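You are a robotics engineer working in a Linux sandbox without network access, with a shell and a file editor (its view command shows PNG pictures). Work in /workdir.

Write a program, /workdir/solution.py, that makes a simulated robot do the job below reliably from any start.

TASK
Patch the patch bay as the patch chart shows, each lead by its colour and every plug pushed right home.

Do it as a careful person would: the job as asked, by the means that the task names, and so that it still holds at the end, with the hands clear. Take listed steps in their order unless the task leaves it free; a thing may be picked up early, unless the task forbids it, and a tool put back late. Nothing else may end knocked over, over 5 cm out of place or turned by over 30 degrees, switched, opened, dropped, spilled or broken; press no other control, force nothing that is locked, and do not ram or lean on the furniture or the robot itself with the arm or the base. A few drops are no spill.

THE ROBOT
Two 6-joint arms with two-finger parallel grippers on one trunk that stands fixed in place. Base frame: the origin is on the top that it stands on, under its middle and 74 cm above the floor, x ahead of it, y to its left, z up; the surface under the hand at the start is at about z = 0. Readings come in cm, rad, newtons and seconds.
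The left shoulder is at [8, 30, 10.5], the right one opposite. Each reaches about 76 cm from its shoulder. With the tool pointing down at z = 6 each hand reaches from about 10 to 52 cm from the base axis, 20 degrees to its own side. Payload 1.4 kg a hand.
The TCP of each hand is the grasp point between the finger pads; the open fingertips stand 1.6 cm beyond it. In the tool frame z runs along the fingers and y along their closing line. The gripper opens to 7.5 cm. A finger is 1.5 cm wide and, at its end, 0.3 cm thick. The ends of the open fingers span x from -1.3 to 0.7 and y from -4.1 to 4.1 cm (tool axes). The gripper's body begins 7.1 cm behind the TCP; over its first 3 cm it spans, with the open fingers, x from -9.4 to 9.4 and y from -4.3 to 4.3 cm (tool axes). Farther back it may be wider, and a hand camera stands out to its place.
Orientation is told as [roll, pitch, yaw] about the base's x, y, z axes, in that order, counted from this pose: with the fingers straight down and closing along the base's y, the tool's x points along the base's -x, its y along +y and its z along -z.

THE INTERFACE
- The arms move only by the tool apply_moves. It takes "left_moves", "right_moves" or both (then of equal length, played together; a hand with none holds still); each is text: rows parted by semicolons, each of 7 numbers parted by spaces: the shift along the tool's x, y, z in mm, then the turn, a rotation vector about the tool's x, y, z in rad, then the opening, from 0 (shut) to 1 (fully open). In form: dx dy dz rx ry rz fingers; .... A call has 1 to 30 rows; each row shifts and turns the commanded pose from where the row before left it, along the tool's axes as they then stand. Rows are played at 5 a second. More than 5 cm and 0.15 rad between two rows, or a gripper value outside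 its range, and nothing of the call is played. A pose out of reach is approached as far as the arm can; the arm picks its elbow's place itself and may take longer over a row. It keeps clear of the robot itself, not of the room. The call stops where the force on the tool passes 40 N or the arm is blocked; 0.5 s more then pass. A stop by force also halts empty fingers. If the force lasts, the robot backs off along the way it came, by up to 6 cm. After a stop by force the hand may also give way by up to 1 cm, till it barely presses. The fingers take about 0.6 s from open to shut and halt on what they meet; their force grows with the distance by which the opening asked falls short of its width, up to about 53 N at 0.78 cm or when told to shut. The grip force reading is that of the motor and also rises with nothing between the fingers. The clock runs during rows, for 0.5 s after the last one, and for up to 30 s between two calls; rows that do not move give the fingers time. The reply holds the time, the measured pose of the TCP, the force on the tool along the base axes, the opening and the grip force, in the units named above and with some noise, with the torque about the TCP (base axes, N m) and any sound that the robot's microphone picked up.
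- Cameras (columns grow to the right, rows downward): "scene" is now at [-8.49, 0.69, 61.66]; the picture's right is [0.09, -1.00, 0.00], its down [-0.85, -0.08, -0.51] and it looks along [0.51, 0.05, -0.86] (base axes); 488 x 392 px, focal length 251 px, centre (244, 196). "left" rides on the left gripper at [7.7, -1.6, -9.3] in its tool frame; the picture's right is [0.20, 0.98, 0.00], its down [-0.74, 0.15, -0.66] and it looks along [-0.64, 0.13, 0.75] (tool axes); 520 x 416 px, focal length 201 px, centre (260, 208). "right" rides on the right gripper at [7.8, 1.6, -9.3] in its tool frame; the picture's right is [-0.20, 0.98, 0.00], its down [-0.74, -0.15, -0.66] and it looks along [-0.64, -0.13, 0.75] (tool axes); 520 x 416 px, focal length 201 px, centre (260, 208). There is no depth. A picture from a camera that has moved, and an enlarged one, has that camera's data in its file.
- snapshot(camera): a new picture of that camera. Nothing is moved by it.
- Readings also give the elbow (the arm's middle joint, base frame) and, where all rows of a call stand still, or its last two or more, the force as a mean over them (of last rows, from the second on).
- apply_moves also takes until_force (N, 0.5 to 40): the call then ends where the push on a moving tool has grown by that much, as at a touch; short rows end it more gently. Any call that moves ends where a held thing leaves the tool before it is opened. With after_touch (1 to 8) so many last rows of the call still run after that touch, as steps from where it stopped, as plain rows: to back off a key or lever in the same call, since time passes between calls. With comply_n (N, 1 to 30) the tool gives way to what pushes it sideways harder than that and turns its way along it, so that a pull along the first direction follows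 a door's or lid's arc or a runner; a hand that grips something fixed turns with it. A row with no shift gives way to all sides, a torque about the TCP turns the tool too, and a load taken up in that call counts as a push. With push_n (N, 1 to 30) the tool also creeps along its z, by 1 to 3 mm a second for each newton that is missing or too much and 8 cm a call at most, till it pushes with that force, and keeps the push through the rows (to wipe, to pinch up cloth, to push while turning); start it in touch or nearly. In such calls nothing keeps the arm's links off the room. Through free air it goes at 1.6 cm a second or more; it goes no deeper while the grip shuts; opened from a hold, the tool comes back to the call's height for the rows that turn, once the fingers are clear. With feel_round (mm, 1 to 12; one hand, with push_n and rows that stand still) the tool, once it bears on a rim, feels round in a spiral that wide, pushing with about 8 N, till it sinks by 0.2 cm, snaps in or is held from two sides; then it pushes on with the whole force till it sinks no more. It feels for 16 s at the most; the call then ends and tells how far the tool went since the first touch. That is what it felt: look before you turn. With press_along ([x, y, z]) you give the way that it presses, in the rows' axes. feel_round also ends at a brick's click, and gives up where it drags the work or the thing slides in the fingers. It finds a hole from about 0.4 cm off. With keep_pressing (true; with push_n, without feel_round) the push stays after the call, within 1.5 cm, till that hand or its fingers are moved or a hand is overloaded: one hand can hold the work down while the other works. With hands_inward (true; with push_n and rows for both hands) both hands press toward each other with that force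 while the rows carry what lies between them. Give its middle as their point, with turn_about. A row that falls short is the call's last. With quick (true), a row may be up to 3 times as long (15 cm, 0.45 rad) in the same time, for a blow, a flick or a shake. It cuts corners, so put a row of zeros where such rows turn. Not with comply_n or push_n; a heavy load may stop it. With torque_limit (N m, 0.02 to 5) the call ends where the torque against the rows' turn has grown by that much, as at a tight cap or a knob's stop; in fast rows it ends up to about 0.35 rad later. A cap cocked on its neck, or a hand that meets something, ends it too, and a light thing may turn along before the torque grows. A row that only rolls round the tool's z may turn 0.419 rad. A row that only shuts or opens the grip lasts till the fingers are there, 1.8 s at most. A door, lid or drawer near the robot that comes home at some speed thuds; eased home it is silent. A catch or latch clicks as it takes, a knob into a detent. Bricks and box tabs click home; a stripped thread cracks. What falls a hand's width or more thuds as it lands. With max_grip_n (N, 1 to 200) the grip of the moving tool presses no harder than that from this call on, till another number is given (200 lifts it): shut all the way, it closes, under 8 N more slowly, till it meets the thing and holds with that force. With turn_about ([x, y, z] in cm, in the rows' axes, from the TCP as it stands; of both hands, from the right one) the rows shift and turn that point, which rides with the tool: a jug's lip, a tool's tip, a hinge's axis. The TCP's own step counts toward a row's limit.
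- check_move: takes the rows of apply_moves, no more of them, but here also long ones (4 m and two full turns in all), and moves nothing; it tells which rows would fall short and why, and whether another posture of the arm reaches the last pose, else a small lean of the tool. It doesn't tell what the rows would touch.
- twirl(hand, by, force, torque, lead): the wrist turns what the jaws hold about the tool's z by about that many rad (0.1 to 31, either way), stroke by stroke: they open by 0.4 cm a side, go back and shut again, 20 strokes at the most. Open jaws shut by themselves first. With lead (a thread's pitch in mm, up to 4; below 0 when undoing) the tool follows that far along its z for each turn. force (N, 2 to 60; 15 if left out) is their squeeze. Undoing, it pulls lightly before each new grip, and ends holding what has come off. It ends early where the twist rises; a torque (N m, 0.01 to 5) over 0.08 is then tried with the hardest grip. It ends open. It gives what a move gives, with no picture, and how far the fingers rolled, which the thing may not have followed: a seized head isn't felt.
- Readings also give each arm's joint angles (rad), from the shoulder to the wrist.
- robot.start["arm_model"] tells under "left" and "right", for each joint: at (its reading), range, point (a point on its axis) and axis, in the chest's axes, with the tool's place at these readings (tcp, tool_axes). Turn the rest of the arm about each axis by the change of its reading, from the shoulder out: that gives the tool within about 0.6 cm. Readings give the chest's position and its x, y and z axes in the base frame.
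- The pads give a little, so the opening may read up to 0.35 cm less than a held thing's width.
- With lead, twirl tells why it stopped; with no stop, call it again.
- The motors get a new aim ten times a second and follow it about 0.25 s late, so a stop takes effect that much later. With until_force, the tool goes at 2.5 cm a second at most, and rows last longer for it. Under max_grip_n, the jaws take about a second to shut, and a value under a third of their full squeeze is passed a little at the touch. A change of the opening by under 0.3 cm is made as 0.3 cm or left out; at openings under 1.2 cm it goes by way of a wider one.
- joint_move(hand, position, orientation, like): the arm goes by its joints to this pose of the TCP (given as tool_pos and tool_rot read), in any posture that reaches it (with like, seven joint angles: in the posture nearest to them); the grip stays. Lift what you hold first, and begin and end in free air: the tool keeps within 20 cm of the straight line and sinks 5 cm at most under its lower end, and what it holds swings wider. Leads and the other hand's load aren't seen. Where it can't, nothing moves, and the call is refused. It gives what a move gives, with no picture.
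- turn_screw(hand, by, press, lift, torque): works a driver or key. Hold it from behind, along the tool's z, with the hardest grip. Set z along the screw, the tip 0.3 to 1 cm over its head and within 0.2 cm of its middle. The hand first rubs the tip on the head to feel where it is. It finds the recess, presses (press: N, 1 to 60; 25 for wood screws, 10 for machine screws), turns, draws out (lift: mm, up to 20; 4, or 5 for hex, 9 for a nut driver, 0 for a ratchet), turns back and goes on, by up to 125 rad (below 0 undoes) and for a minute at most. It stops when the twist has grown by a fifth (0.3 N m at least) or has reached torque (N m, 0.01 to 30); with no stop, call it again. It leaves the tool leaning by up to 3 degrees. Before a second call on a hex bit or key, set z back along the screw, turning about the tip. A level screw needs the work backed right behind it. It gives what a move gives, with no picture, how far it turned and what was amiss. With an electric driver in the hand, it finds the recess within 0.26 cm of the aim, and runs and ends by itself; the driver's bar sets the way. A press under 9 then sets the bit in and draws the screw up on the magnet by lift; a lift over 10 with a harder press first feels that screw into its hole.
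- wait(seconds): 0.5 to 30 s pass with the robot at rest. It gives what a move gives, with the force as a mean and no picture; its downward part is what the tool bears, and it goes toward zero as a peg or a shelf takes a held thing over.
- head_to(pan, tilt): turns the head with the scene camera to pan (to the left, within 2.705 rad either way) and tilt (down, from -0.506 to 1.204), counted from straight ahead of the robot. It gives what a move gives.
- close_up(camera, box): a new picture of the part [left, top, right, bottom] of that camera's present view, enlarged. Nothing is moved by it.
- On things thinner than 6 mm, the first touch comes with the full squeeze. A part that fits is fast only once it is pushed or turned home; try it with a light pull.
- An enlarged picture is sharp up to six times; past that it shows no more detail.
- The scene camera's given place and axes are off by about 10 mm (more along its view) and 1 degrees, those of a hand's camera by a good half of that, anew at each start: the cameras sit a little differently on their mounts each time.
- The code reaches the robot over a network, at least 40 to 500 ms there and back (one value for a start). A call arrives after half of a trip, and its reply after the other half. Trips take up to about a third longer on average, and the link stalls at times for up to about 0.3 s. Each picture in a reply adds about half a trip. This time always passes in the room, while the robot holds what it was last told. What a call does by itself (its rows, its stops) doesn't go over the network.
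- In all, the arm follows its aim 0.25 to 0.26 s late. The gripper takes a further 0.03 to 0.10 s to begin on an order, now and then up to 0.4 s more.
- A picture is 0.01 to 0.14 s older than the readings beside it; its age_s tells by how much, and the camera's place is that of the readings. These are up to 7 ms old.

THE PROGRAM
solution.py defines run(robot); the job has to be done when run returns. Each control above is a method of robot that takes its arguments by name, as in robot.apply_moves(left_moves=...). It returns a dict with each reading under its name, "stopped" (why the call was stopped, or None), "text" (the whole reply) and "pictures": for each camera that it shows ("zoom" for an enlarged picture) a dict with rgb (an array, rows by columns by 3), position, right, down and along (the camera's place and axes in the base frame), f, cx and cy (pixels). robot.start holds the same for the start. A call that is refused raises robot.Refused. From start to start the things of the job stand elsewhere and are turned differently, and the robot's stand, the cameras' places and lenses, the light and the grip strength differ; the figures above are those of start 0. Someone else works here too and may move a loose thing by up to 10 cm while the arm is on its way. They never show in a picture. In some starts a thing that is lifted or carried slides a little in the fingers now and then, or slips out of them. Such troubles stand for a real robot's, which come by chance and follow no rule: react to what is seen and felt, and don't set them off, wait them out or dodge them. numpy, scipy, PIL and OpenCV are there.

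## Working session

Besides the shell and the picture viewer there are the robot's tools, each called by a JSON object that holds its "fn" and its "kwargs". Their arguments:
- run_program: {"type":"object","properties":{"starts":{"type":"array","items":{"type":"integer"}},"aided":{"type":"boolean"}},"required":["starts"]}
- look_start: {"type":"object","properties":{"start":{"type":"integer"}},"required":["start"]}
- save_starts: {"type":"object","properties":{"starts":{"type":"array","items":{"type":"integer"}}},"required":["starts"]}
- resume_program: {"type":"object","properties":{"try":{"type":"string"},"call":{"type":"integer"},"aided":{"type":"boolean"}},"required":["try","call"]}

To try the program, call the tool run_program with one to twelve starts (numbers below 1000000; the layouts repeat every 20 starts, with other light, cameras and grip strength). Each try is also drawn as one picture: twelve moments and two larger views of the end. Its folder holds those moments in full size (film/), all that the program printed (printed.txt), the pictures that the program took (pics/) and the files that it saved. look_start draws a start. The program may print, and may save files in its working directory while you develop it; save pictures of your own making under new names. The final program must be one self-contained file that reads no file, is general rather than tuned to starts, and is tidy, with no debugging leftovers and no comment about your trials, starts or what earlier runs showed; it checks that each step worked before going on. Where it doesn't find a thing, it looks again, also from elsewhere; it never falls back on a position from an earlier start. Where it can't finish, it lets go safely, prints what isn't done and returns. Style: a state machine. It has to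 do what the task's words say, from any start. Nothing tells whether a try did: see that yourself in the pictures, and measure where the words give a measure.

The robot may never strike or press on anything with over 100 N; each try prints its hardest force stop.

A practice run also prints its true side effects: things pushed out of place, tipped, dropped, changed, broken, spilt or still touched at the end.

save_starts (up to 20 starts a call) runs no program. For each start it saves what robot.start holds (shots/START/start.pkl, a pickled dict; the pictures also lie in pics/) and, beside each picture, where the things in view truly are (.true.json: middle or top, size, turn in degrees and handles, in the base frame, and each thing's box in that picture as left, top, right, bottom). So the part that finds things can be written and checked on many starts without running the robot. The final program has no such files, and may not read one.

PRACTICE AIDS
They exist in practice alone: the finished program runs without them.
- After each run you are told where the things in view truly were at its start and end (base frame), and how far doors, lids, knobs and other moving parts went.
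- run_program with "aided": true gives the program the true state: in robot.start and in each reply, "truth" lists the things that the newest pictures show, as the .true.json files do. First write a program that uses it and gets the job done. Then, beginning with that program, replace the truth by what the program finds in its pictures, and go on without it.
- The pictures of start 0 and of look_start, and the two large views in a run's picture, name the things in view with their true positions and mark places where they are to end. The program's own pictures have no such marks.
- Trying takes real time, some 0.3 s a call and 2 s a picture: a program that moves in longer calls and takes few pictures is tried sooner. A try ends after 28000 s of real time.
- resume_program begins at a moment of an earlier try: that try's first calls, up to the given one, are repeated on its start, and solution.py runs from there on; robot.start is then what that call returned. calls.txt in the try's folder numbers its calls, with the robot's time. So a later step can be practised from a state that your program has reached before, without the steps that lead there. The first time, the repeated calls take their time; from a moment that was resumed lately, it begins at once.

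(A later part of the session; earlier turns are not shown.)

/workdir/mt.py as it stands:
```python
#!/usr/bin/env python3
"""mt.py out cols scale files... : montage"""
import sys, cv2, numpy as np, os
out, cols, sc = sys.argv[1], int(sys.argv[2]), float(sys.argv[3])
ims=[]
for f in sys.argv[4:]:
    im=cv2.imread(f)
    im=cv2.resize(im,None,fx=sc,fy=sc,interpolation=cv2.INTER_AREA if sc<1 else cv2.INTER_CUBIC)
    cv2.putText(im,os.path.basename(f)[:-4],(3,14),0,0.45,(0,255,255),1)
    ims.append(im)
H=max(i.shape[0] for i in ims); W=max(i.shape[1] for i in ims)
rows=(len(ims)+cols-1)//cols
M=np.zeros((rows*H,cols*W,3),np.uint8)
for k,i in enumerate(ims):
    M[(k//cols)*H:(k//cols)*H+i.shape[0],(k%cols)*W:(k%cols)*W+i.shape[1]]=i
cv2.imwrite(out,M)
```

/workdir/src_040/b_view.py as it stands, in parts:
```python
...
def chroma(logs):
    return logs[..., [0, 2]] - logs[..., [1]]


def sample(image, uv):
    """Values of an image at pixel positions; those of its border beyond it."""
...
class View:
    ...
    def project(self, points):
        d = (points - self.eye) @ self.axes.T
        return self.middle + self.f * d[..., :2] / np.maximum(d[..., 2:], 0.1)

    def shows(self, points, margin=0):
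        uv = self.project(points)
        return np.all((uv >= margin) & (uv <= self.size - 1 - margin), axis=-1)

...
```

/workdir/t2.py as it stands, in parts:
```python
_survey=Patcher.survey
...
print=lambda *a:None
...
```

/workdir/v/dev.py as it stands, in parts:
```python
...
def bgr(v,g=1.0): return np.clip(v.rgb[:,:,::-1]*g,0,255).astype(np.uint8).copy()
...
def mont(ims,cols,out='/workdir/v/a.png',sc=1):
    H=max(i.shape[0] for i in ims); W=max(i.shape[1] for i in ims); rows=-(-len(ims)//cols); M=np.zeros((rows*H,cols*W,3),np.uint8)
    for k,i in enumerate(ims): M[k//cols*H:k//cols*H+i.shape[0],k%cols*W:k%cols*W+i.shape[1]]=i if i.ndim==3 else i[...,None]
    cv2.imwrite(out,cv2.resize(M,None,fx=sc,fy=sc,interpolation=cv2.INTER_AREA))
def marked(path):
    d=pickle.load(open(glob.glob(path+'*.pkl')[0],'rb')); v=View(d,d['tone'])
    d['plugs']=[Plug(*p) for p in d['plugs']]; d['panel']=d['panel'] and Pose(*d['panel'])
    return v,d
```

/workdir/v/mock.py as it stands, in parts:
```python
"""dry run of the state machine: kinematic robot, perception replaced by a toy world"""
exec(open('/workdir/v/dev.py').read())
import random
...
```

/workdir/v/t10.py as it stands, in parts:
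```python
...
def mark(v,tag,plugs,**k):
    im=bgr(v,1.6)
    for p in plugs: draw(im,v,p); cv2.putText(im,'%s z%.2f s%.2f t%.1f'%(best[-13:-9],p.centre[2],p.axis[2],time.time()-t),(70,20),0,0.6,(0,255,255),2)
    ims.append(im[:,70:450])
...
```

```bash
cd /workdir; cat src/c_plug.py; cat v/dev.py | head -80
```

```text
# ---------------------------------------------------------------- plugs

def plug_scores(view, like, centres, axes, apart):
    """How well the picture shows a plug at each centre (rows) with each axis (columns).

    `apart` is how far a background of the plug's own colour counts against it.
    """
    sight = unit(centres - view.eye)[:, None]
    across = np.cross(axes[None], sight)
    sine = np.maximum(np.linalg.norm(across, axis=-1, keepdims=True), 0.3)
    across = across / sine
    rim = BARREL_RADIUS * np.sqrt(1 - np.minimum(sine, 1) ** 2) / sine

    def pixels(along, side, beyond=0):
        along, side = (x.ravel() for x in np.meshgrid(along, side))
        along = along + np.sign(along) * beyond
        return view.project(centres[:, None, None] + along[..., None] * axes[None, :, None]
                            + side[:, None] * across[:, :, None])

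    def edge(inner, outer):
        step = np.linalg.norm(sample(view.logs, inner) - sample(view.logs, outer), axis=-1)
        return (sample(like, inner) * ramp(step, 0.08, 0.35)).mean(axis=-1)

    body = np.linspace(-1.3, 1.3, 5)
    filled = sample(like, pixels(body, [-0.3, 0, 0.3])).mean(axis=-1)
    sides = [edge(pixels(body, [0.5 * s]), pixels(body, [0.92 * s])) for s in (-1, 1)]
    ends = edge(pixels([-1.35, 1.35], [-0.45, 0.45]), pixels([-1.9, 1.9], [-0.55, 0.55], 0.6 * rim))
    cable = sample(like, pixels([-2.0, -2.4, -2.8], [0], rim)).mean(axis=-1)
    pin = [2.2, 2.7, 3.2, 3.7]
    metal = sample(view.logs, pixels(pin, [-0.15, 0.15], 0.6 * rim))
    beside = sample(view.logs, pixels(pin, [-0.6, 0.6], 0.6 * rim))
    stands_out = ramp(np.linalg.norm(metal - beside, axis=-1), 0.1, 0.5).mean(axis=-1)
    coloured = sample(like, pixels(pin, [-0.15, 0, 0.15], rim)).mean(axis=-1)
    barrel = filled * (0.3 * (sides[0] + sides[1]) + 0.2 * np.minimum(*sides) + 0.2 * ends)
    ahead, behind = (sample(like, pixels([s], np.linspace(-1.2, 1.2, 9), rim)).max(axis=-1) for s in (5.5, -5.5))
    around = [sample(like, pixels(body, [-1.15, 1.15])).mean(axis=-1),
              sample(like, pixels([-2.4, -2.9], [-0.6, 0.6], rim)).mean(axis=-1)]
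    alone = (1 - apart * around[0]) * (1 - apart * around[1])
    return barrel * alone * (0.55 + 0.2 * cable + 0.17 * stands_out - 0.2 * coloured + 0.08 * (behind - ahead))


def find_plugs(view, colour, point, normal, axes, allowed, least=0.4, apart=0.7):
    """Plugs whose barrels lie in a plane, best first. `allowed` tells where to look in it."""
    like = view.likeness(colour)
    scale = view.f / np.linalg.norm(point - view.eye)
    width = max(2, int(0.5 * scale))
    solid = (cv2.blur(like, (width, width)) > 0.7) & (apart * cv2.blur(like, (7 * width, 7 * width)) < 0.5)
    stride = max(1, int(0.14 * scale))
    uv = np.argwhere(solid[::stride, ::stride])[:, ::-1] * stride
    centres = view.on_plane(uv, point, normal)
    centres = centres[allowed(centres) & ((centres - view.eye) @ view.axes[2] > 0)]
    if not len(centres):
        return []
    scores = np.vstack([plug_scores(view, like, centres[i:i + 200], axes, apart)
                        for i in range(0, len(centres), 200)])
    found = []
    for i in np.argsort(-scores.max(axis=1)):
        if scores[i].max() < least:
            break
        if all(np.linalg.norm(centres[i] - other.centre) > 1.3 + abs(unit(centres[i] - other.centre) @ other.axis)
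               for other in found):
            found.append(Plug(centres[i], axes[scores[i].argmax()], float(scores[i].max())))
    return found


def outline(view, profile, centre, axis):
    """Corners and outward normals of a round part's convex outline in a picture."""
    a = unit(np.cross(axis, centre - view.eye))
    angles = np.linspace(0, 2 * np.pi, 32, endpoint=False)[:, None]
    ring = np.cos(angles) * a + np.sin(angles) * np.cross(axis, a)
    uv = view.project(np.vstack([centre + along * axis + radius * ring for along, radius in profile]))
    corners = uv[cv2.convexHull(uv.astype(np.float32), returnPoints=False).ravel()]
    edges = unit(np.roll(corners, -1, axis=0) - corners)
    normals = edges[:, ::-1] * [1, -1]
    return corners, normals * np.sign(np.sum(normals * (corners - corners.mean(axis=0))))


def outline_points(view, profile, centre, axis, count):
    """Evenly spaced points of that outline, with their normals."""
    corners, normals = outline(view, profile, centre, axis)
    sides = np.roll(corners, -1, axis=0) - corners
    lengths = np.linalg.norm(sides, axis=1)
    ends = np.cumsum(lengths)
    places = np.linspace(0, ends[-1], count, endpoint=False)
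    side = np.searchsorted(ends, places, side='right')
    return corners[side] + (places - ends[side] + lengths[side])[:, None] * unit(sides)[side], normals[side]


def barrel_edges(view, like, plug, reach, held):
    """The barrel's edge in a picture, within `reach` cm of the plug's outline, and how much of it was sought."""
    points, normals = outline_points(view, BARREL, plug.centre, plug.axis, 260 if held else 130)
    scale = view.f / np.linalg.norm(plug.centre - view.eye)
    front = view.project(plug.centre + BARREL_HALF * plug.axis)
    ahead = unit(front - view.project(plug.centre))
    # The rim of the shaded rear face doesn't stand out, and fingers hide the sides of a held barrel.
    sought = (normals @ ahead > -0.5) | (plug.axis @ unit(plug.centre - view.eye) < 0.25)
    if held:
        sought &= (front - points) @ ahead < 0.6 * scale
    points, normals = points[sought], normals[sought]
    offsets = np.arange(-reach * scale - 1, reach * scale + 1.01, 0.5)
    lines = points[:, None] + offsets[:, None] * normals[:, None]
    smooth = cv2.GaussianBlur(view.rgb, (0, 0), 1.0)
    near, far = normals[:, None], max(2.5, 0.1 * scale) * normals[:, None]
    slope = np.linalg.norm(sample(smooth, lines + near) - sample(smooth, lines - near), axis=-1)
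    step = np.linalg.norm(sample(view.logs, lines + far) - sample(view.logs, lines - far), axis=-1)
    inside = sample(like, lines - far)
    worth = inside * ramp(step, 0.08, 0.3) * (1.1 - sample(like, lines + far))
    worth = cv2.GaussianBlur(worth.astype(np.float32), (0, 0), 3.0, sigmaY=0.6)
    merit = slope * worth * np.exp(-0.5 * (offsets / (reach * scale + 1)) ** 2)
    peak = (slope[:, 1:-1] >= slope[:, :-2]) & (slope[:, 1:-1] > slope[:, 2:])
    best = 1 + np.argmax(merit[:, 1:-1] * peak, axis=1)
    rows = np.arange(len(points))
    before, at, after = (slope[rows, best + k] for k in (-1, 0, 1))
    fine = np.clip(0.25 * (before - after) / np.minimum(before - 2 * at + after, -1e-6), -0.5, 0.5)
    good = peak[rows, best - 1] & (inside[rows, best] > 0.4) & (step[rows, best] > 0.12)
    edges = points + (offsets[best] + fine)[:, None] * normals
    return edges[good & np.all((edges > 3) & (edges < view.size - 4), axis=1)], len(points)


def fit_plug(view, like, guess, doubt, reaches=(0.4, 0.25, 0.12, 0.08), held=False):
    """Fits the barrel's outline. `doubt` is the guess's error in cm and rad.

    The score is the share of the outline that the picture bears out.
    """
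    scale = view.f / np.linalg.norm(guess.centre - view.eye)
    a = unit(np.cross(guess.axis, guess.centre - view.eye))
    tilts = np.array([a, np.cross(guess.axis, a)])

    def plug(x, score=0.0):
        return Plug(guess.centre + x[:3], unit(guess.axis + x[3:] @ tilts), score)

    def misses(x, points):
        corners, normals = outline(view, BARREL, *plug(x)[:2])
        return np.max(points @ normals.T - np.sum(corners * normals, axis=1), axis=1) / scale

    def residuals(x, points, noise):
        return np.r_[0.4 * np.arctan(misses(x, points) / noise), x[:3] / doubt[0], x[3:] / doubt[1]]

    x = np.zeros(5)
    for reach in reaches:
        points, sought = barrel_edges(view, like, plug(x), reach, held)
        if len(points) < 20:
            return plug(x)
        x = least_squares(residuals, x, args=(points, reach / 4), x_scale=[1, 1, 1, 0.3, 0.3], max_nfev=25).x
    return plug(x, float(np.sum(np.exp(-(misses(x, points) / 0.028) ** 2)) / sought))


def rim_share(view, like, plug):
    """The share of a held barrel's front rim that a picture bears out. The edge of a cable across it gives little."""
    points, normals = outline_points(view, BARREL, plug.centre, plug.axis, 260)
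    ahead = unit(view.project(plug.centre + BARREL_HALF * plug.axis) - view.project(plug.centre))
    edges = barrel_edges(view, like, plug, 0.08, True)[0]
    misses = np.linalg.norm(points[normals @ ahead > 0.3, None] - edges, axis=2).min(axis=1, initial=view.f)
    return float(np.mean(np.exp(-(misses * np.linalg.norm(plug.centre - view.eye) / view.f / 0.035) ** 2)))


def fit_leans(view, like, plug, axes, held=False):
    """Fits of the barrel's outline with each of these axes. The curve of its rims tells which lean is right."""
    pivot = BARREL_HALF * held
    return [fit_plug(view, like, Plug(plug.centre + pivot * (plug.axis - axis), axis, 0.0), (0.6, 0.003), (0.3, 0.15, 0.08), held)
            for axis in axes]


def tip_worths(view, root, axes, swings):
    """How well a picture shows the pin's end for each axis from its root (rows), shifted sideways (columns)."""
    smooth = cv2.GaussianBlur(view.grey, (0, 0), 1.0)
    middle = axes[len(axes) // 2]
    tip = view.project(root + PIN_LENGTH * middle)
    scale = view.f / np.linalg.norm(root + PIN_LENGTH * middle - view.eye)
    ahead = unit(tip - view.project(root))
    shifts = (view.project(root + PIN_LENGTH * (middle + swings)) - tip)[:, None]

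    def edges(points, normals):
        reach = max(1.5, 0.03 * scale) * normals
        step = sample(smooth, points + shifts + reach) - sample(smooth, points + shifts - reach)
        return np.maximum(np.tanh(step / 0.12), 0.6 * np.tanh(-step / 0.25)).mean(axis=1)

    worths = []
    for axis in axes:
        points, normals = outline_points(view, PIN, root - BARREL_HALF * axis, axis, 150)
        short = ((points @ ahead).max() - points @ ahead) / scale
        end, side = normals @ ahead > 0.35, (np.abs(normals @ ahead) < 0.35) & (short < 0.8)
        worths.append(0.6 * edges(points[end], normals[end]) + 0.4 * edges(points[side], normals[side])
                      - 0.3 * edges(points[side] + 0.8 * scale * ahead, normals[side]))
    return np.array(worths)


def aim_at_tip(views, plug, spread):
    """The plug with its axis through the pin's tip, and how clearly pictures from one place show that tip.

    The barrel's outline tells only roughly how the plug leans toward the camera; the pin's length does it well.
    """
    root = plug.centre + BARREL_HALF * plug.axis
    aside = unit(np.cross(plug.axis, root - views[-1].eye))
    leans = np.linspace(-2.5 * spread, 2.5 * spread, 61)
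    axes = turn(leans[:, None] * aside) @ plug.axis
    swings = np.linspace(-spread, spread, 41)[:, None] * aside
    worths = np.mean([tip_worths(view, root, axes, swings) for view in views], axis=0)
    i, j = np.unravel_index(np.argmax(worths - 0.03 * (leans[:, None] / spread) ** 2), worths.shape)
    axis = unit(axes[i] + swings[j])
    return Plug(root - BARREL_HALF * axis, axis, float(worths[i, j]))


def contour_worths(view, like, logs, centres, axes, width):
    """How well a picture shows the sides, rims and tip of a plug at each pose, with edges `width` cm wide."""
    back = unit(view.eye - centres)
    facing = np.sum(back * axes, axis=1, keepdims=True)
    near = unit(back - facing * axes)
    frames = np.stack([axes, near, np.cross(axes, near)], axis=1)

    def pixels(along, radius, degrees):
        along, angle = (x.ravel() for x in np.meshgrid(along, np.radians(degrees)))
        points = np.column_stack([along, radius * np.cos(angle), radius * np.sin(angle)])
        return view.project(centres[:, None] + points @ frames)

    def edge(points, further):
        normals = unit(further - points)[..., ::-1] * [1, -1] * width * scale
        step = np.linalg.norm(sample(logs, points + normals) - sample(logs, points - normals), axis=-1)
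        return np.tanh(step / 0.25).mean(axis=1)

    def sides(along, radius):
        return edge(pixels(along, radius, [-87, 87]), pixels(along + 0.1, radius, [-87, 87]))

    def rim(along, radius, degrees):
        degrees = np.r_[degrees, np.negative(degrees)]
        return edge(pixels([along], radius, degrees), pixels([along], radius, degrees + 3))

    scale = view.f / np.linalg.norm(centres[0] - view.eye)
    face, body = ramp(facing[:, 0], -0.05, 0.05), np.linspace(-1.2, 1.3, 8)
    tip = rim(TIP - 0.05, 0.26, [135, 165]) * face + rim(TIP - 0.05, 0.26, [15, 45]) * (1 - face)
    colour = ramp(sample(like, pixels(body[1::2], BARREL_RADIUS, [-45, 0, 45])).mean(axis=1), 0, 0.7)
    return colour * (0.33 * sides(body, BARREL_RADIUS) + 0.15 * sides(np.linspace(2.4, TIP - 0.3, 6), PIN_RADIUS)
                     + 0.13 * rim(BARREL_HALF, BARREL_RADIUS, [10, 30, 50, 70]) + 0.12 * tip
                     + 0.12 * rim(BARREL_HALF, BARREL_RADIUS, np.where(face[0] > 0.5, [105, 120, 135, 145], [20, 40, 60, 80]))
                     + 0.15 * rim(0.09 - BARREL_HALF, 0.62, np.where(face[0] > 0.5, [25, 40, 55, 70], [110, 125, 140, 155])))


def match_plug(view, like, guess, unlikely):
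    """The pose near a guess whose contours fit best, by drawing poses round the best ones so far.

    `unlikely` gives a cost for centres and axes.
    """
    sight = unit(guess.centre - view.eye)
    aside = unit(np.cross(guess.axis, sight))
    shifts = np.array([0.15 * aside, 0.3 * np.cross(sight, aside), 0.6 * sight])
    tilts = np.array([0.08 * aside, 0.2 * np.cross(guess.axis, aside)])
    scale = view.f / np.linalg.norm(guess.centre - view.eye)
    random, mean, spread = np.random.default_rng(0), np.zeros(5), np.eye(5)
    for width in (0.16, 0.12, 0.09, 0.07, 0.05, 0.04):
        logs = cv2.GaussianBlur(view.logs, (0, 0), 0.5 * width * scale)
        for _ in range(2):
            draws = np.vstack([mean, random.multivariate_normal(mean, spread, 300)])
            centres, axes = guess.centre + draws[:, :3] @ shifts, unit(guess.axis + draws[:, 3:] @ tilts)
            worths = contour_worths(view, like, logs, centres, axes, width) - unlikely(centres, axes)
            best = np.argsort(-worths)[:30]
            mean, spread = draws[best].mean(axis=0), 1.5 * np.cov(draws[best].T)
    return Plug(centres[best[0]], axes[best[0]], float(worths[best[0]]))
import glob,json,sys,time,pickle,os
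for f in sorted(glob.glob('/workdir/src/[a-y]_*.py')): exec(compile(open(f).read(),f,'exec'))
np.set_printoptions(precision=2,suppress=True,linewidth=200)
def load(path):
    path=path[:-4] if path.endswith('.png') else path
    d=json.load(open(path+'.json')); d['rgb']=cv2.imread(path+'.png')[:,:,::-1].copy(); return d
def bgr(v,g=1.0): return np.clip(v.rgb[:,:,::-1]*g,0,255).astype(np.uint8).copy()
def ip(p): return tuple(int(round(x*16)) for x in p)
def draw(im,v,p,col=(255,255,0),txt=True):
    for pr in (BARREL,PIN):
        c,_=outline(v,pr,p.centre,p.axis); cv2.polylines(im,[np.round(c*16).astype(np.int32)],True,col,1,cv2.LINE_AA,4)
    if txt: cv2.putText(im,'%.2f'%p.score,tuple(int(x) for x in v.project(p.centre)+8),0,0.4,col,1)
def mont(ims,cols,out='/workdir/v/a.png',sc=1):
    H=max(i.shape[0] for i in ims); W=max(i.shape[1] for i in ims); rows=-(-len(ims)//cols); M=np.zeros((rows*H,cols*W,3),np.uint8)
    for k,i in enumerate(ims): M[k//cols*H:k//cols*H+i.shape[0],k%cols*W:k%cols*W+i.shape[1]]=i if i.ndim==3 else i[...,None]
    cv2.imwrite(out,cv2.resize(M,None,fx=sc,fy=sc,interpolation=cv2.INTER_AREA))
def marked(path):
    d=pickle.load(open(glob.glob(path+'*.pkl')[0],'rb')); v=View(d,d['tone'])
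    d['plugs']=[Plug(*p) for p in d['plugs']]; d['panel']=d['panel'] and Pose(*d['panel'])
    return v,d
```

```bash
cd /workdir; rm -f v/a.png; cd runs/041_start117; python ../../mt.py ../../v/a.png 3 0.9 m202_survey.jpg m203_survey.jpg m218_survey.jpg m219_survey.jpg m221_survey.jpg m222_survey.jpg m223_survey.jpg m229_survey.jpg ../041_start102/m320_survey.jpg
```

```text
(no output)
```

View /workdir/v/a.png

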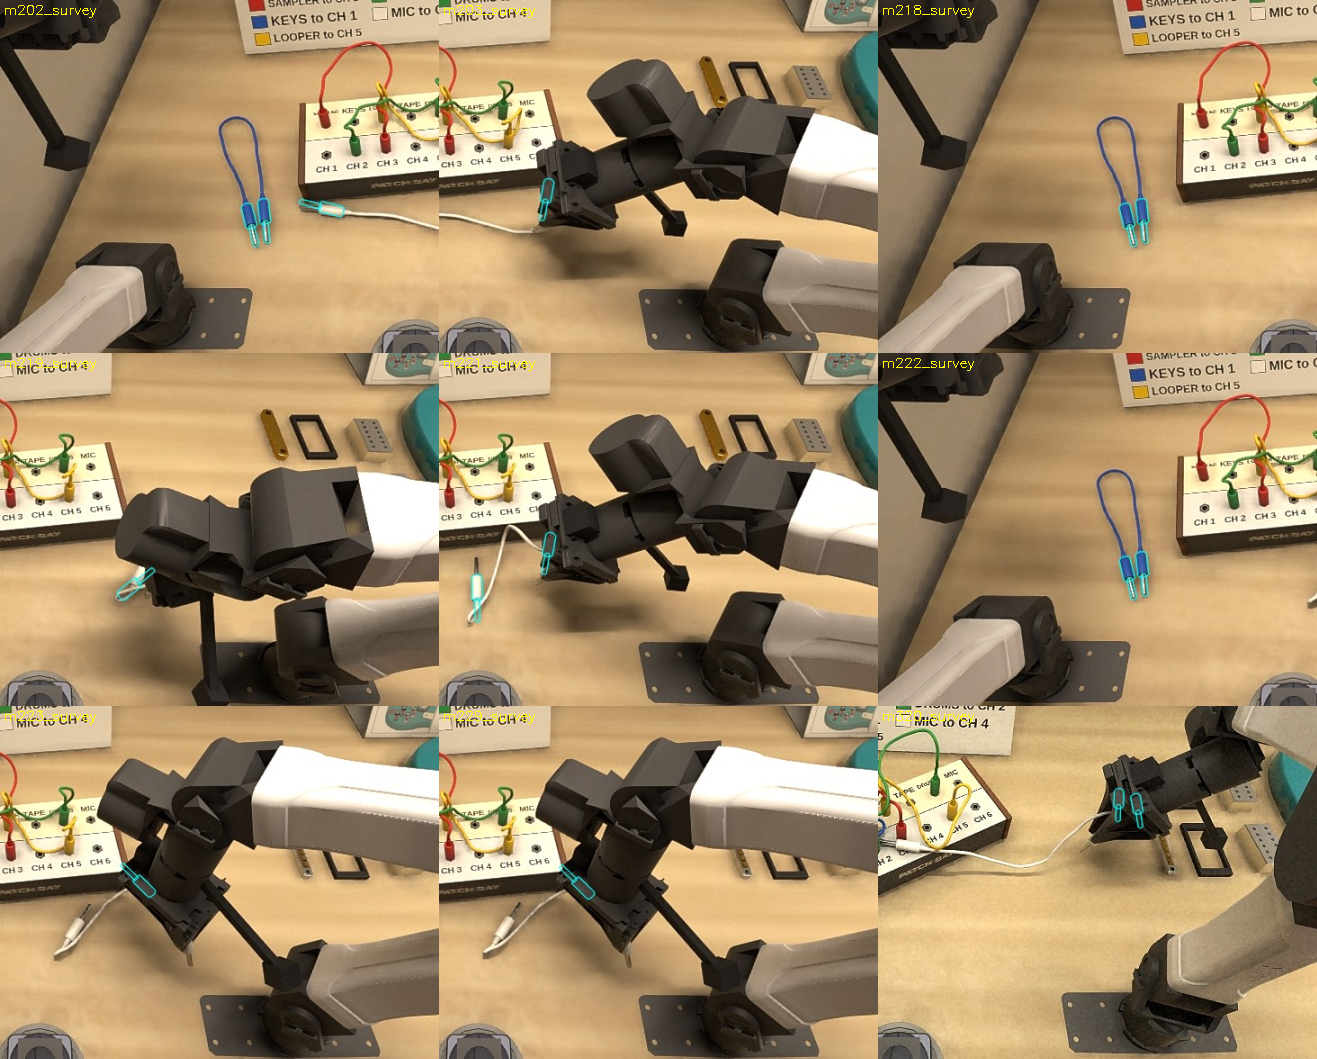

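```bash
cd /workdir; cat src/b_view.py; cat src/x_debug.py; sed -n 276,296p src/k_job.py
```

```text
# ---------------------------------------------------------------- pictures

# Colours as (log R/G, log B/G), counted from neutral grey.
HUES = {'red': (1.2, -0.19), 'blue': (-0.41, 0.61), 'yellow': (0.19, -1.54), 'green': (-0.76, -0.65)}
WOOD = np.array([0.11, -0.22])
COLOURS = (*HUES, 'white')


def log_colours(rgb, blur=0.8):
    return np.log(cv2.GaussianBlur(np.asarray(rgb, np.float32), (0, 0), blur) + 6)


def chroma(logs):
    return logs[..., [0, 2]] - logs[..., [1]]


def sample(image, uv):
    """Values of an image at pixel positions; those of its border beyond it."""
    points = np.asarray(uv, np.float32).reshape(-1, 2)
    count = len(points)
    points = np.resize(points, (-(-count // 512), 512, 2))
    values = cv2.remap(image, points, None, cv2.INTER_LINEAR, borderMode=cv2.BORDER_REPLICATE)
    return values.reshape(-1, *image.shape[2:])[:count].reshape(*np.shape(uv)[:-1], *image.shape[2:])


class View:
    """A picture and its camera."""

    def __init__(self, picture, tone=0.0):
        self.rgb = np.asarray(picture['rgb'], np.float32)
        self.eye = np.array(picture['position'], float)
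        self.axes = np.array([picture['right'], picture['down'], picture['along']], float)
        self.f = picture['f']
        self.middle = np.array([picture['cx'], picture['cy']]) - 0.5
        self.size = np.array(self.rgb.shape[1::-1])
        self.logs = (log_colours(self.rgb) - tone).astype(np.float32)
        self.grey = self.logs.mean(axis=2)

    def move(self, shift, rotation=np.eye(3), about=None):
        """Corrects the camera's pose."""
        about = self.eye if about is None else about
        self.eye = about + rotation @ (self.eye - about) + shift
        self.axes = self.axes @ rotation.T
        return self

    def within(self, pose):
        """The same view, told in the axes of a pose."""
        return copy.copy(self).move(-pose.p).move(0, pose.R.T, np.zeros(3))

    def placed(self, pose):
        """A view that is told in a pose's axes, in the base frame."""
        return copy.copy(self).move(pose.p, pose.R, np.zeros(3))

    def project(self, points):
        d = (points - self.eye) @ self.axes.T
        return self.middle + self.f * d[..., :2] / np.maximum(d[..., 2:], 0.1)

    def shows(self, points, margin=0):
        uv = self.project(points)
        return np.all((uv >= margin) & (uv <= self.size - 1 - margin), axis=-1)

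    def rays(self, uv):
        xy = (np.asarray(uv, float) - self.middle) / self.f
        return unit(xy @ self.axes[:2] + self.axes[2])

    def on_plane(self, uv, point, normal=UP):
        rays = self.rays(uv)
        return self.eye + rays * ((point - self.eye) @ normal / (rays @ normal))[..., None]

    def likeness(self, colour, upright=False):
        """How much each pixel looks like a lead of that colour, from 0 to 1."""
        c = chroma(self.logs)
        if colour == 'white' and upright:
            # The side of an upright plug is lit from the table and takes on its hue.
            return (ramp(np.linalg.norm(c - 0.7 * WOOD, axis=2), 0.3, 0.2) * ramp(self.grey, -1.25, -0.8)).astype(np.float32)
        if colour == 'white':
            # Shade is lit from the table, and makes both the wood and a white thing warmer.
            towards_grey = 1 - c @ WOOD / (WOOD @ WOOD) + 0.5 * np.clip(-self.grey, 0, 1.2)
            like = ramp(towards_grey, 0.3, 0.65) * ramp(np.linalg.norm(c, axis=2), 0.36, 0.24)
            around = cv2.blur(self.grey, (int(self.f / 5) + 1,) * 2)
            lit = np.maximum(ramp(self.grey, -1.15, -0.8), ramp(self.grey - around, -0.1, 0.15) * ramp(self.grey, -1.5, -1.1))
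            return (like * lit).astype(np.float32)
        hue = np.array(HUES[colour])
        along = c @ hue / (hue @ hue)
        across = np.abs(c @ [-hue[1], hue[0]]) / (hue @ hue)
        low = 0.4 if colour == 'yellow' else 0.3
        return (ramp(along, low, low + 0.22) * ramp(across / np.maximum(along, 0.1), 0.5, 0.3)).astype(np.float32)


def white_balance(picture):
    """The log colour of a grey as bright as the table, from a picture that shows the table."""
    view = View(picture)
    spots = np.mgrid[12:42:0.5, -36:36:0.5, 0:1].reshape(3, -1).T
    logs = sample(view.logs, view.project(spots[view.shows(spots)]))
    logs = logs[(np.linalg.norm(chroma(logs) - [0.2, -0.4], axis=1) < 0.22) & (logs[:, 1] > np.median(logs[:, 1]) - 0.3)]
    red, blue = np.median(chroma(logs), axis=0) - WOOD
    return np.median(logs[:, 1]) + np.array([red, 0, blue])




import os, pickle
np.set_printoptions(precision=2, suppress=True, linewidth=250)
_LOG = None
_N = [0]
def _fmt(x):
    if isinstance(x, (float, np.floating)): return '%.2f' % x
    if isinstance(x, (tuple, list)): return '(' + ' '.join(_fmt(y) for y in x) + ')'
    return str(x)
def note(*a):
    global _LOG
    if _LOG is None: _LOG = open('log.txt', 'w')
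    _LOG.write(' '.join(_fmt(x) for x in a) + '\n'); _LOG.flush()
def note_move(arm, r):
    ex = [l[:160] for l in r['text'].split('\n') if not l.startswith(('clock', 'left_', 'right_', 'chest', 'head', 'left joints', 'right joints'))]
    note('  mv', '%.1f' % r['clock'], arm.hand[0], arm.pose.p, 'lag', arm.aim.p - arm.pose.p, 'F', np.round(r[arm.hand + '_force']).astype(int), 'gap', arm.gap, *ex)
def mark(view, tag, plugs=(), panel=None, mouth=None, points=(), whole=False, **extra):
    im = np.clip(view.rgb[:, :, ::-1] * 1.35, 0, 255).astype(np.uint8).copy(); col = (255, 255, 0)
    ip = lambda p: tuple(int(np.clip(round(x * 16), -1e6, 1e6)) for x in p)
    for p in plugs:
        for pr in (BARREL, PIN):
            c, _ = outline(view, pr, p.centre, p.axis); cv2.polylines(im, [np.round(c * 16).astype(np.int32)], True, col, 1, cv2.LINE_AA, 4)
    if panel is not None:
        for j in JACKS.reshape(-1, 3):
            c = view.project(panel.p + (j + 0.33 * heading(np.arange(0, 360, 30))) @ panel.R.T)
            cv2.polylines(im, [np.round(np.clip(c, -9999, 9999) * 16).astype(np.int32)], True, (255, 0, 255), 1, cv2.LINE_AA, 4)
    for p in points: cv2.circle(im, ip(p), 40, col, 1, cv2.LINE_AA, 4)
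    _N[0] += 1
    plain = lambda x: [plain(y) for y in x] if isinstance(x, (list, tuple)) else x
    pickle.dump(dict(rgb=view.rgb.astype(np.uint8), position=view.eye, right=view.axes[0], down=view.axes[1], along=view.axes[2], f=view.f, cx=view.middle[0] + 0.5, cy=view.middle[1] + 0.5,
                     tone=log_colours(view.rgb[:9, :9])[2, 2] - view.logs[2, 2], plugs=plain(plugs), panel=plain(panel), **{k: plain(v) for k, v in extra.items()}), open('m%03d_%s.pkl' % (_N[0], tag), 'wb'))
    cv2.imwrite('m%03d_%s.jpg' % (_N[0], tag), im, [cv2.IMWRITE_JPEG_QUALITY, 88]); note('  pic', _N[0], tag)
            _, self.colour, self.plug, self.by_pin, side, self.end = min(choices, key=lambda choice: choice[0])
            self.set_giver(side)
            self.room.vary(self.setbacks[self.colour])
            self.fumbles[self.colour] += self.plugged_jack(self.colour) is not None
        return bool(choices)

    def search(self):
        """Looks for a plug with the hands' cameras, which also see behind the bay and under the leads."""
        for arm in self.arms.values():
            for x, y, yaw in LOOKOUTS:
                self.travel(arm, eased(arm.side, Pose(np.array([x, y * arm.side, 15.0]), tool_axes(yaw * arm.side, 0))))
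                view = arm.look().placed(arm.pose)
                self.room.loose = [(colour, plug) for colour, plug in self.room.loose if colour != self.colour]
                self.room.loose += [(self.colour, plug) for plug in lying_plugs(view, self.room, self.colour)[:2]]
                mark(view, 'search', [p for _, p in self.room.loose])  #DBG
                if self.choose([self.colour]):
                    self.park(self.taker)
                    return State.APPROACH
            self.park(arm)
        raise Setback(f'no {self.colour} plug is in view and within reach')
```

```bash
cd /workdir; cat > v/t47.py <<'E'
exec(open('/workdir/v/dev.py').read())
rows=[]
for f in sorted(glob.glob('/workdir/runs/0[34][0-9]_*/m*_survey.pkl')):
    if int(f.split('/')[3][:3])<36: continue
    v,d=marked(f[:-4])
    for p in d['plugs']:
        if not v.shows(p.centre,3): continue
        uv=v.project(p.centre+np.linspace(-1,1,5)[:,None]*p.axis)
        c=chroma(sample(v.logs,uv)).mean(axis=0)
        if np.linalg.norm(c)>0.36: continue
        g=sample(v.grey,uv).mean()
        rows.append((g,p.score,f,p))
print(len(rows))
rows.sort(key=lambda r:r[0])
ims=[]
seen=set()
for g,s,f,p in rows:
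    key=(f.split('/')[3],round(p.centre[0]/2),round(p.centre[1]/2))
    if key in seen: continue
    seen.add(key)
    if g>0.1 and s>0.6: continue
    v,d=marked(f[:-4]); im=bgr(v,1.2); u=v.project(p.centre).astype(int)
    im=cv2.copyMakeBorder(im,40,40,40,40,0)[u[1]:u[1]+80,u[0]:u[0]+80]
    im=cv2.resize(im,None,fx=1.5,fy=1.5); cv2.putText(im,'%.2f s%.2f'%(g,s),(2,12),0,0.4,(0,255,255),1); cv2.putText(im,f.split('/')[3][9:]+f.split('/')[4][:4],(2,116),0,0.4,(0,255,255),1)
    ims.append(im)
print(len(seen),len(ims))
mont(ims[:108],12)
E
rm -f v/a.png; python v/t47.py
```

```text
505
140 79
```

View /workdir/v/a.png

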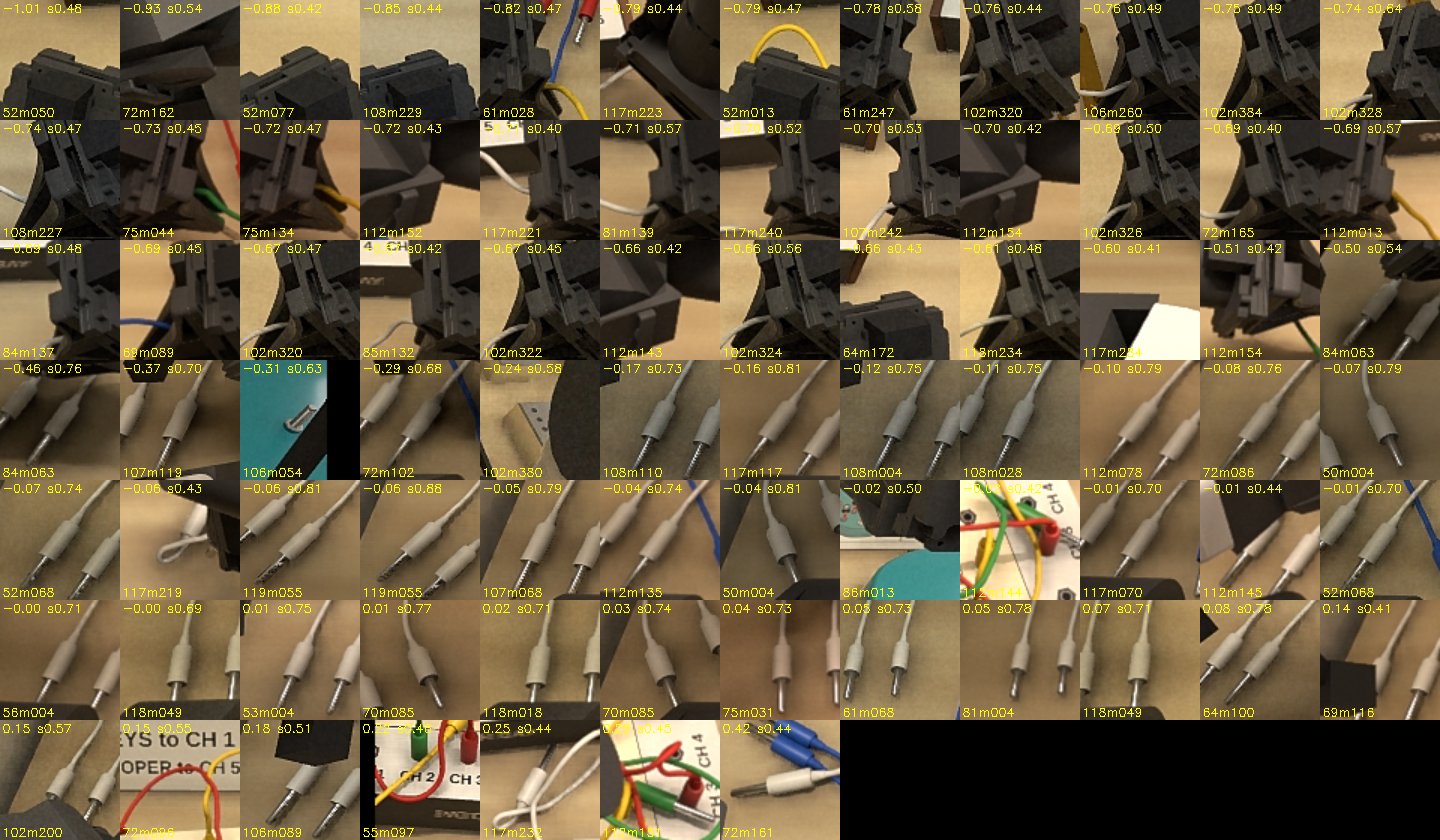

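```bash
cd /workdir; sed -n 1280,1398p runs/041_start117/log.txt | cut -c1-190
```

```text
===== AIM white (0 5) 1314.50
  mv 1318.4 r [ 26.03 -10.34  17.98] lag [ 0.33 -0.04  0.18] F [-2 -2 -3] gap 1.26
follow 0.49 hidden 0.57 0.51
  pic 241 held
search 3 7.80 13.80 6.80 [ 0.68  0.22 -0.47] [-0.62  0.5  -1.15]
  pic 242 panel
  mv 1322.0 r [33.46 -8.03 18.16] lag [ 0.37  0.21 -0.34] F [-2  0 -1] gap 1.26
follow 0.56 stayed
  pic 243 held
held [ 0.25 -0.15  0.9 ] [25.33  3.97] tip [2.22 0.17 5.05] 0.39 (65 72 75 68 58 55 47 36)
===== ENTER white (0 5) 1322.00
follow 0.47 hidden 0.51 0.59
  pic 244 jack
jack True 4.60 0.41 tip [ 0.38 -0.16  7.02] root [ 0.35 -0.22 10.02] skew [ 0.83 -0.99  0.  ]
  mv 1326.1 r [33.26 -7.88 13.72] lag [-0.19  0.05 -0.21] F [3 3 3] gap 1.26
follow 0.57 stayed
  pic 245 held
held unclear 0.66 0.75
follow 0.49 hidden 0.51 0.46
  pic 246 jack
jack True 3.70 0.15 tip [ 0.25 -0.2   2.64] root [ 0.22 -0.21  5.64] skew [ 0.7  -0.78  0.  ]
  mv 1329.6 r [33.49 -7.43 12.38] lag [-0.63 -0.09 -1.29] F [1 0 3] gap 1.26
follow 0.61 stayed
  pic 247 jack
jack True 4.30 0.11 tip [0.65 0.3  1.35] root [0.57 0.25 4.35] skew [ 0.66 -0.98  0.  ]
  mv 1331.8 r [33.1  -7.65 11.91] lag [-0.62 -0.06 -0.95] F [ 0 -2  2] gap 1.26
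follow 0.62 stayed
  pic 248 jack
jack True 5.10 0.03 tip [ 0.15 -0.02  0.88] root [ 0.14 -0.03  3.88] skew [ 0.59 -0.88  0.  ]
  mv 1334.5 r [33.43 -7.25 10.22] lag [-0.52 -0.44 -0.96] F [0 0 3] gap 1.26
follow 0.63 stayed
  pic 249 jack
jack True 6.40 0.11 tip [ 0.51  0.56 -0.85] root [0.46 0.49 2.14] skew [ 0.84 -0.72  0.  ]
===== PRESS white (0 5) 1334.50
  mv 1338.5 r [32.75 -7.66  8.92] lag [-2.52 -1.96 -3.06] F [-2 -2 10] gap 1.26
follow 0.51 stayed
  pic 250 jack
jack True 6.60 0.24 tip [-0.16  0.11 -2.  ] root [-0.14  0.07  1.  ] skew [ 1.08 -1.18  0.  ]
press 14  1.10 2.08
  mv 1342.2 r [32.7  -7.67  8.51] lag [-3.52 -2.65 -5.05] F [-2 -2 22] gap 1.26
follow 0.42 0.51 0.47 [-0.07 -0.01  0.12] MOVED
  pic 251 jack
jack True 6.60 0.42 tip [ 0.05  0.15 -2.07] root [-0.01  0.1   0.93] skew [ 1.41 -1.74  0.  ]
press 18  1.10 2.07
  mv 1346.4 r [32.66 -7.76  8.36] lag [-3.91 -2.82 -5.53] F [-2 -4 24] gap 1.26
follow 0.74 stayed
  pic 252 jack
jack True 6.60 0.20 tip [ 0.09  0.17 -2.11] root [0.05 0.09 0.89] skew [ 1.7 -1.9  0. ]
press 20  1.13 2.06
===== REGRIP white (0 5) 1346.40
  mv 1348.5 r [33.1  -7.64  9.  ] lag [-0.44 -0.12 -0.64] F [-1  0  2] gap 1.26
  mv 1349.7 r [33.06 -7.65  8.92] lag [-0.4  -0.11 -0.56] F [0 1 2] gap 2.46
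  pic 253 jack
jack True 6.00 0.09 skew [ 0.55 -0.99  0.  ]
  mv 1352.0 r [33.09 -8.06  8.88] lag [0.09 0.06 0.25] F [3 3 1] gap 2.46
  mv 1353.3 r [33.07 -8.05  8.88] lag [0.11 0.04 0.24] F [2 3 0] gap 1.26
  pic 254 jack
jack True 5.40 0.11 skew [ 0.51 -1.15  0.  ]
follow 0.19 hidden 0.72 0.24
  pic 255 jack
jack True 5.40 0.01 tip [ 0.    0.   -2.07] root [ 0.   -0.    0.93] skew [ 0.53 -1.13  0.  ]
===== PRESS white (0 5) 1353.30
  mv 1358.3 r [32.64 -8.34  7.62] lag [-3.   -2.26 -3.67] F [-2 -1 12] gap 1.26
follow 0.20 0.64 0.44 [-0.15  0.23  0.11] MOVED
  pic 256 jack
jack True 4.40 0.28 tip [-0.19 -0.01 -3.15] root [-0.17 -0.05 -0.15] skew [ 0.98 -1.42  0.  ]
press 14  2.23 3.25
  mv 1362.5 r [32.72 -8.34  7.13] lag [-4.32 -3.19 -4.13] F [-1 -2 15] gap 1.24
follow 0.31 hidden 0.62 0.39
  pic 257 jack
jack True 3.70 0.19 tip [ 0.08  0.05 -3.62] root [ 0.09  0.02 -0.62] skew [ 1.36 -1.31 -0.  ]
press 18  2.70 3.57
  mv 1366.7 r [32.67 -8.34  7.11] lag [-4.93 -3.62 -4.49] F [ 1 -2 17] gap 1.24
follow 0.22 hidden 0.60 0.36
  pic 258 jack
jack True 3.70 0.03 tip [ 0.07  0.04 -3.64] root [ 0.08  0.01 -0.64] skew [ 1.43 -1.22 -0.01]
press 20  2.72 3.59
===== PULL white (0 5) 1366.70
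  mv 1369.3 r [33.   -8.22  7.36] lag [-0.33 -0.12 -0.25] F [-2 -2  1] gap 1.24
  mv 1372.2 r [32.82 -8.52 13.84] lag [0.19 0.24 0.31] F [-3 -2 -1] gap 1.24
  mv 1373.0 r [32.84 -8.56 13.84] lag [-0.02  0.04  0.  ] F [1 2 2] gap 1.24
SETBACK PULL the white plug doesn't go home
===== RECOVER white (0 5) 1373.00
  mv 1373.9 l [26.03 30.05 31.9 ] lag [-0.02 -0.06  0.02] F [-1 -3  0] gap 3.50
  mv 1374.7 r [32.83 -8.56 13.83] lag [0.   0.01 0.  ] F [0 1 2] gap 1.24
===== AIM white (0 5) 1374.70
  mv 1376.6 r [ 27.47 -12.9   18.18] lag [-0.24 -0.16 -0.04] F [2 3 2] gap 1.24
follow 0.13 hidden 0.51 0.30
  pic 259 held
search 3 8.20 14.20 6.60 [-0.3   0.11 -0.54] [-0.58  1.28  0.01]
  pic 260 panel
  mv 1380.2 r [33.21 -8.58 17.56] lag [0.5  0.32 0.27] F [-4 -2 -3] gap 1.24
follow 0.04 hidden 0.44 0.15
  pic 261 held
SETBACK AIM the white plug isn't to be seen in the fingers
===== RECOVER white (0 5) 1380.20
  mv 1382.1 l [26.05 30.11 31.88] lag [-0.01 -0.04  0.02] F [-2 -4 -1] gap 3.50
  mv 1383.0 r [33.2  -8.59 17.58] lag [ 0.02  0.01 -0.01] F [2 2 1] gap 1.24
===== AIM white (0 5) 1383.00
  mv 1384.6 r [ 27.58 -12.62  18.37] lag [-0.39 -0.16 -0.22] F [4 4 3] gap 1.24
follow 0.02 hidden 0.46 0.35
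  pic 262 held
search 3 8.90 14.90 7.30 [-0.41 -0.08 -0.55] [-0.62  1.23  0.13]
  pic 263 panel
  mv 1388.1 r [33.16 -8.41 17.73] lag [0.44 0.22 0.09] F [-4 -2 -3] gap 1.24
follow 0.02 hidden 0.56 0.22
  pic 264 held
SETBACK AIM the white plug isn't to be seen in the fingers
===== RECOVER white (0 5) 1388.10
  mv 1389.8 l [26.06 30.13 31.88] lag [0. 0. 0.] F [-1 -2  0] gap 3.50
  mv 1390.6 r [33.17 -8.43 17.75] lag [ 0.01  0.02 -0.01] F [2 4 2] gap 1.24
  mv 1393.7 r [ 34.4  -20.18   7.15] lag [-0.29 -0.13 -0.45] F [2 1 2] gap 1.24
  mv 1395.1 r [ 34.3  -20.24   4.73] lag [-0.23 -0.12 -0.53] F [0 1 2] gap 1.24
  mv 1396.4 r [ 34.3  -20.24   4.69] lag [-0.23 -0.12 -0.49] F [1 1 2] gap 2.84
  mv 1397.9 r [ 34.39 -20.22   8.77] lag [-0.    0.01  0.52] F [ 0  0 -2] gap 2.84
  mv 1399.4 r [ 34.39 -20.2    8.79] lag [-0.   -0.01  0.5 ] F [ 1  1 -1] gap 2.56
  mv 1400.9 r [ 34.77 -20.11  13.92] lag [-0.08 -0.01  0.49] F [ 1  0 -1] gap 2.56
  mv 1404.5 r [ 25.72 -29.97  32.06] lag [ 0.15 -0.02 -0.04] F [0 3 1] gap 2.56
===== SURVEY white (0 5) 1404.50
```

```bash
cd /workdir; for d in runs/039_* runs/04*; do [ -f $d/log.txt ] || continue; echo "$(basename $d): $(grep -c '===== TAKE' $d/log.txt) takes, stalled $(grep -c 'NOTE stalled' $d/log.txt), gap $(grep -c 'NOTE gap' $d/log.txt), setbacks $(grep -c 'SETBACK TAKE' $d/log.txt)"; done; grep -n "SETBACK TAKE" runs/04*/log.txt
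```

```text
039_start81: 10 takes, stalled 0, gap 0, setbacks 0
039_start84: 10 takes, stalled 2, gap 0, setbacks 0
039_start85: 10 takes, stalled 0, gap 1, setbacks 0
039_start86: 11 takes, stalled 4, gap 1, setbacks 5
040_start106: 12 takes, stalled 1, gap 0, setbacks 1
040_start107: 10 takes, stalled 0, gap 0, setbacks 0
040_start118: 10 takes, stalled 0, gap 0, setbacks 0
040_start119: 10 takes, stalled 0, gap 0, setbacks 0
041_start102: 13 takes, stalled 0, gap 2, setbacks 1
041_start108: 15 takes, stalled 1, gap 1, setbacks 2
041_start112: 7 takes, stalled 0, gap 0, setbacks 1
041_start117: 15 takes, stalled 5, gap 0, setbacks 4
runs/040_start106/log.txt:994:SETBACK TAKE the right hand doesn't get round the blue plug
runs/041_start102/log.txt:219:SETBACK TAKE the right hand hasn't got the yellow plug: its fingers are 0.0 cm apart
runs/041_start108/log.txt:144:SETBACK TAKE the right hand hasn't got the yellow plug: its fingers are 0.0 cm apart
runs/041_start108/log.txt:434:SETBACK TAKE the right hand doesn't get round the blue plug
runs/041_start112/log.txt:148:SETBACK TAKE the right hand hasn't got the yellow plug: its fingers are 0.0 cm apart
runs/041_start117/log.txt:144:SETBACK TAKE the right hand hasn't got the yellow plug: its fingers are 0.0 cm apart
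runs/041_start117/log.txt:860:SETBACK TAKE a move was cut short: out of reach
runs/041_start117/log.txt:933:SETBACK TAKE the right hand doesn't get round the white plug
runs/041_start117/log.txt:1002:SETBACK TAKE the right hand doesn't get round the white plug
```

```bash
cd /workdir; rm -f v/a.png; cd runs/041_start117; python ../../mt.py ../../v/a.png 4 0.68 m241_held.jpg m243_held.jpg m249_jack.jpg m252_jack.jpg m253_jack.jpg m254_jack.jpg m255_jack.jpg m256_jack.jpg m258_jack.jpg m259_held.jpg m261_held.jpg m264_held.jpg
```

```text
(no output)
```

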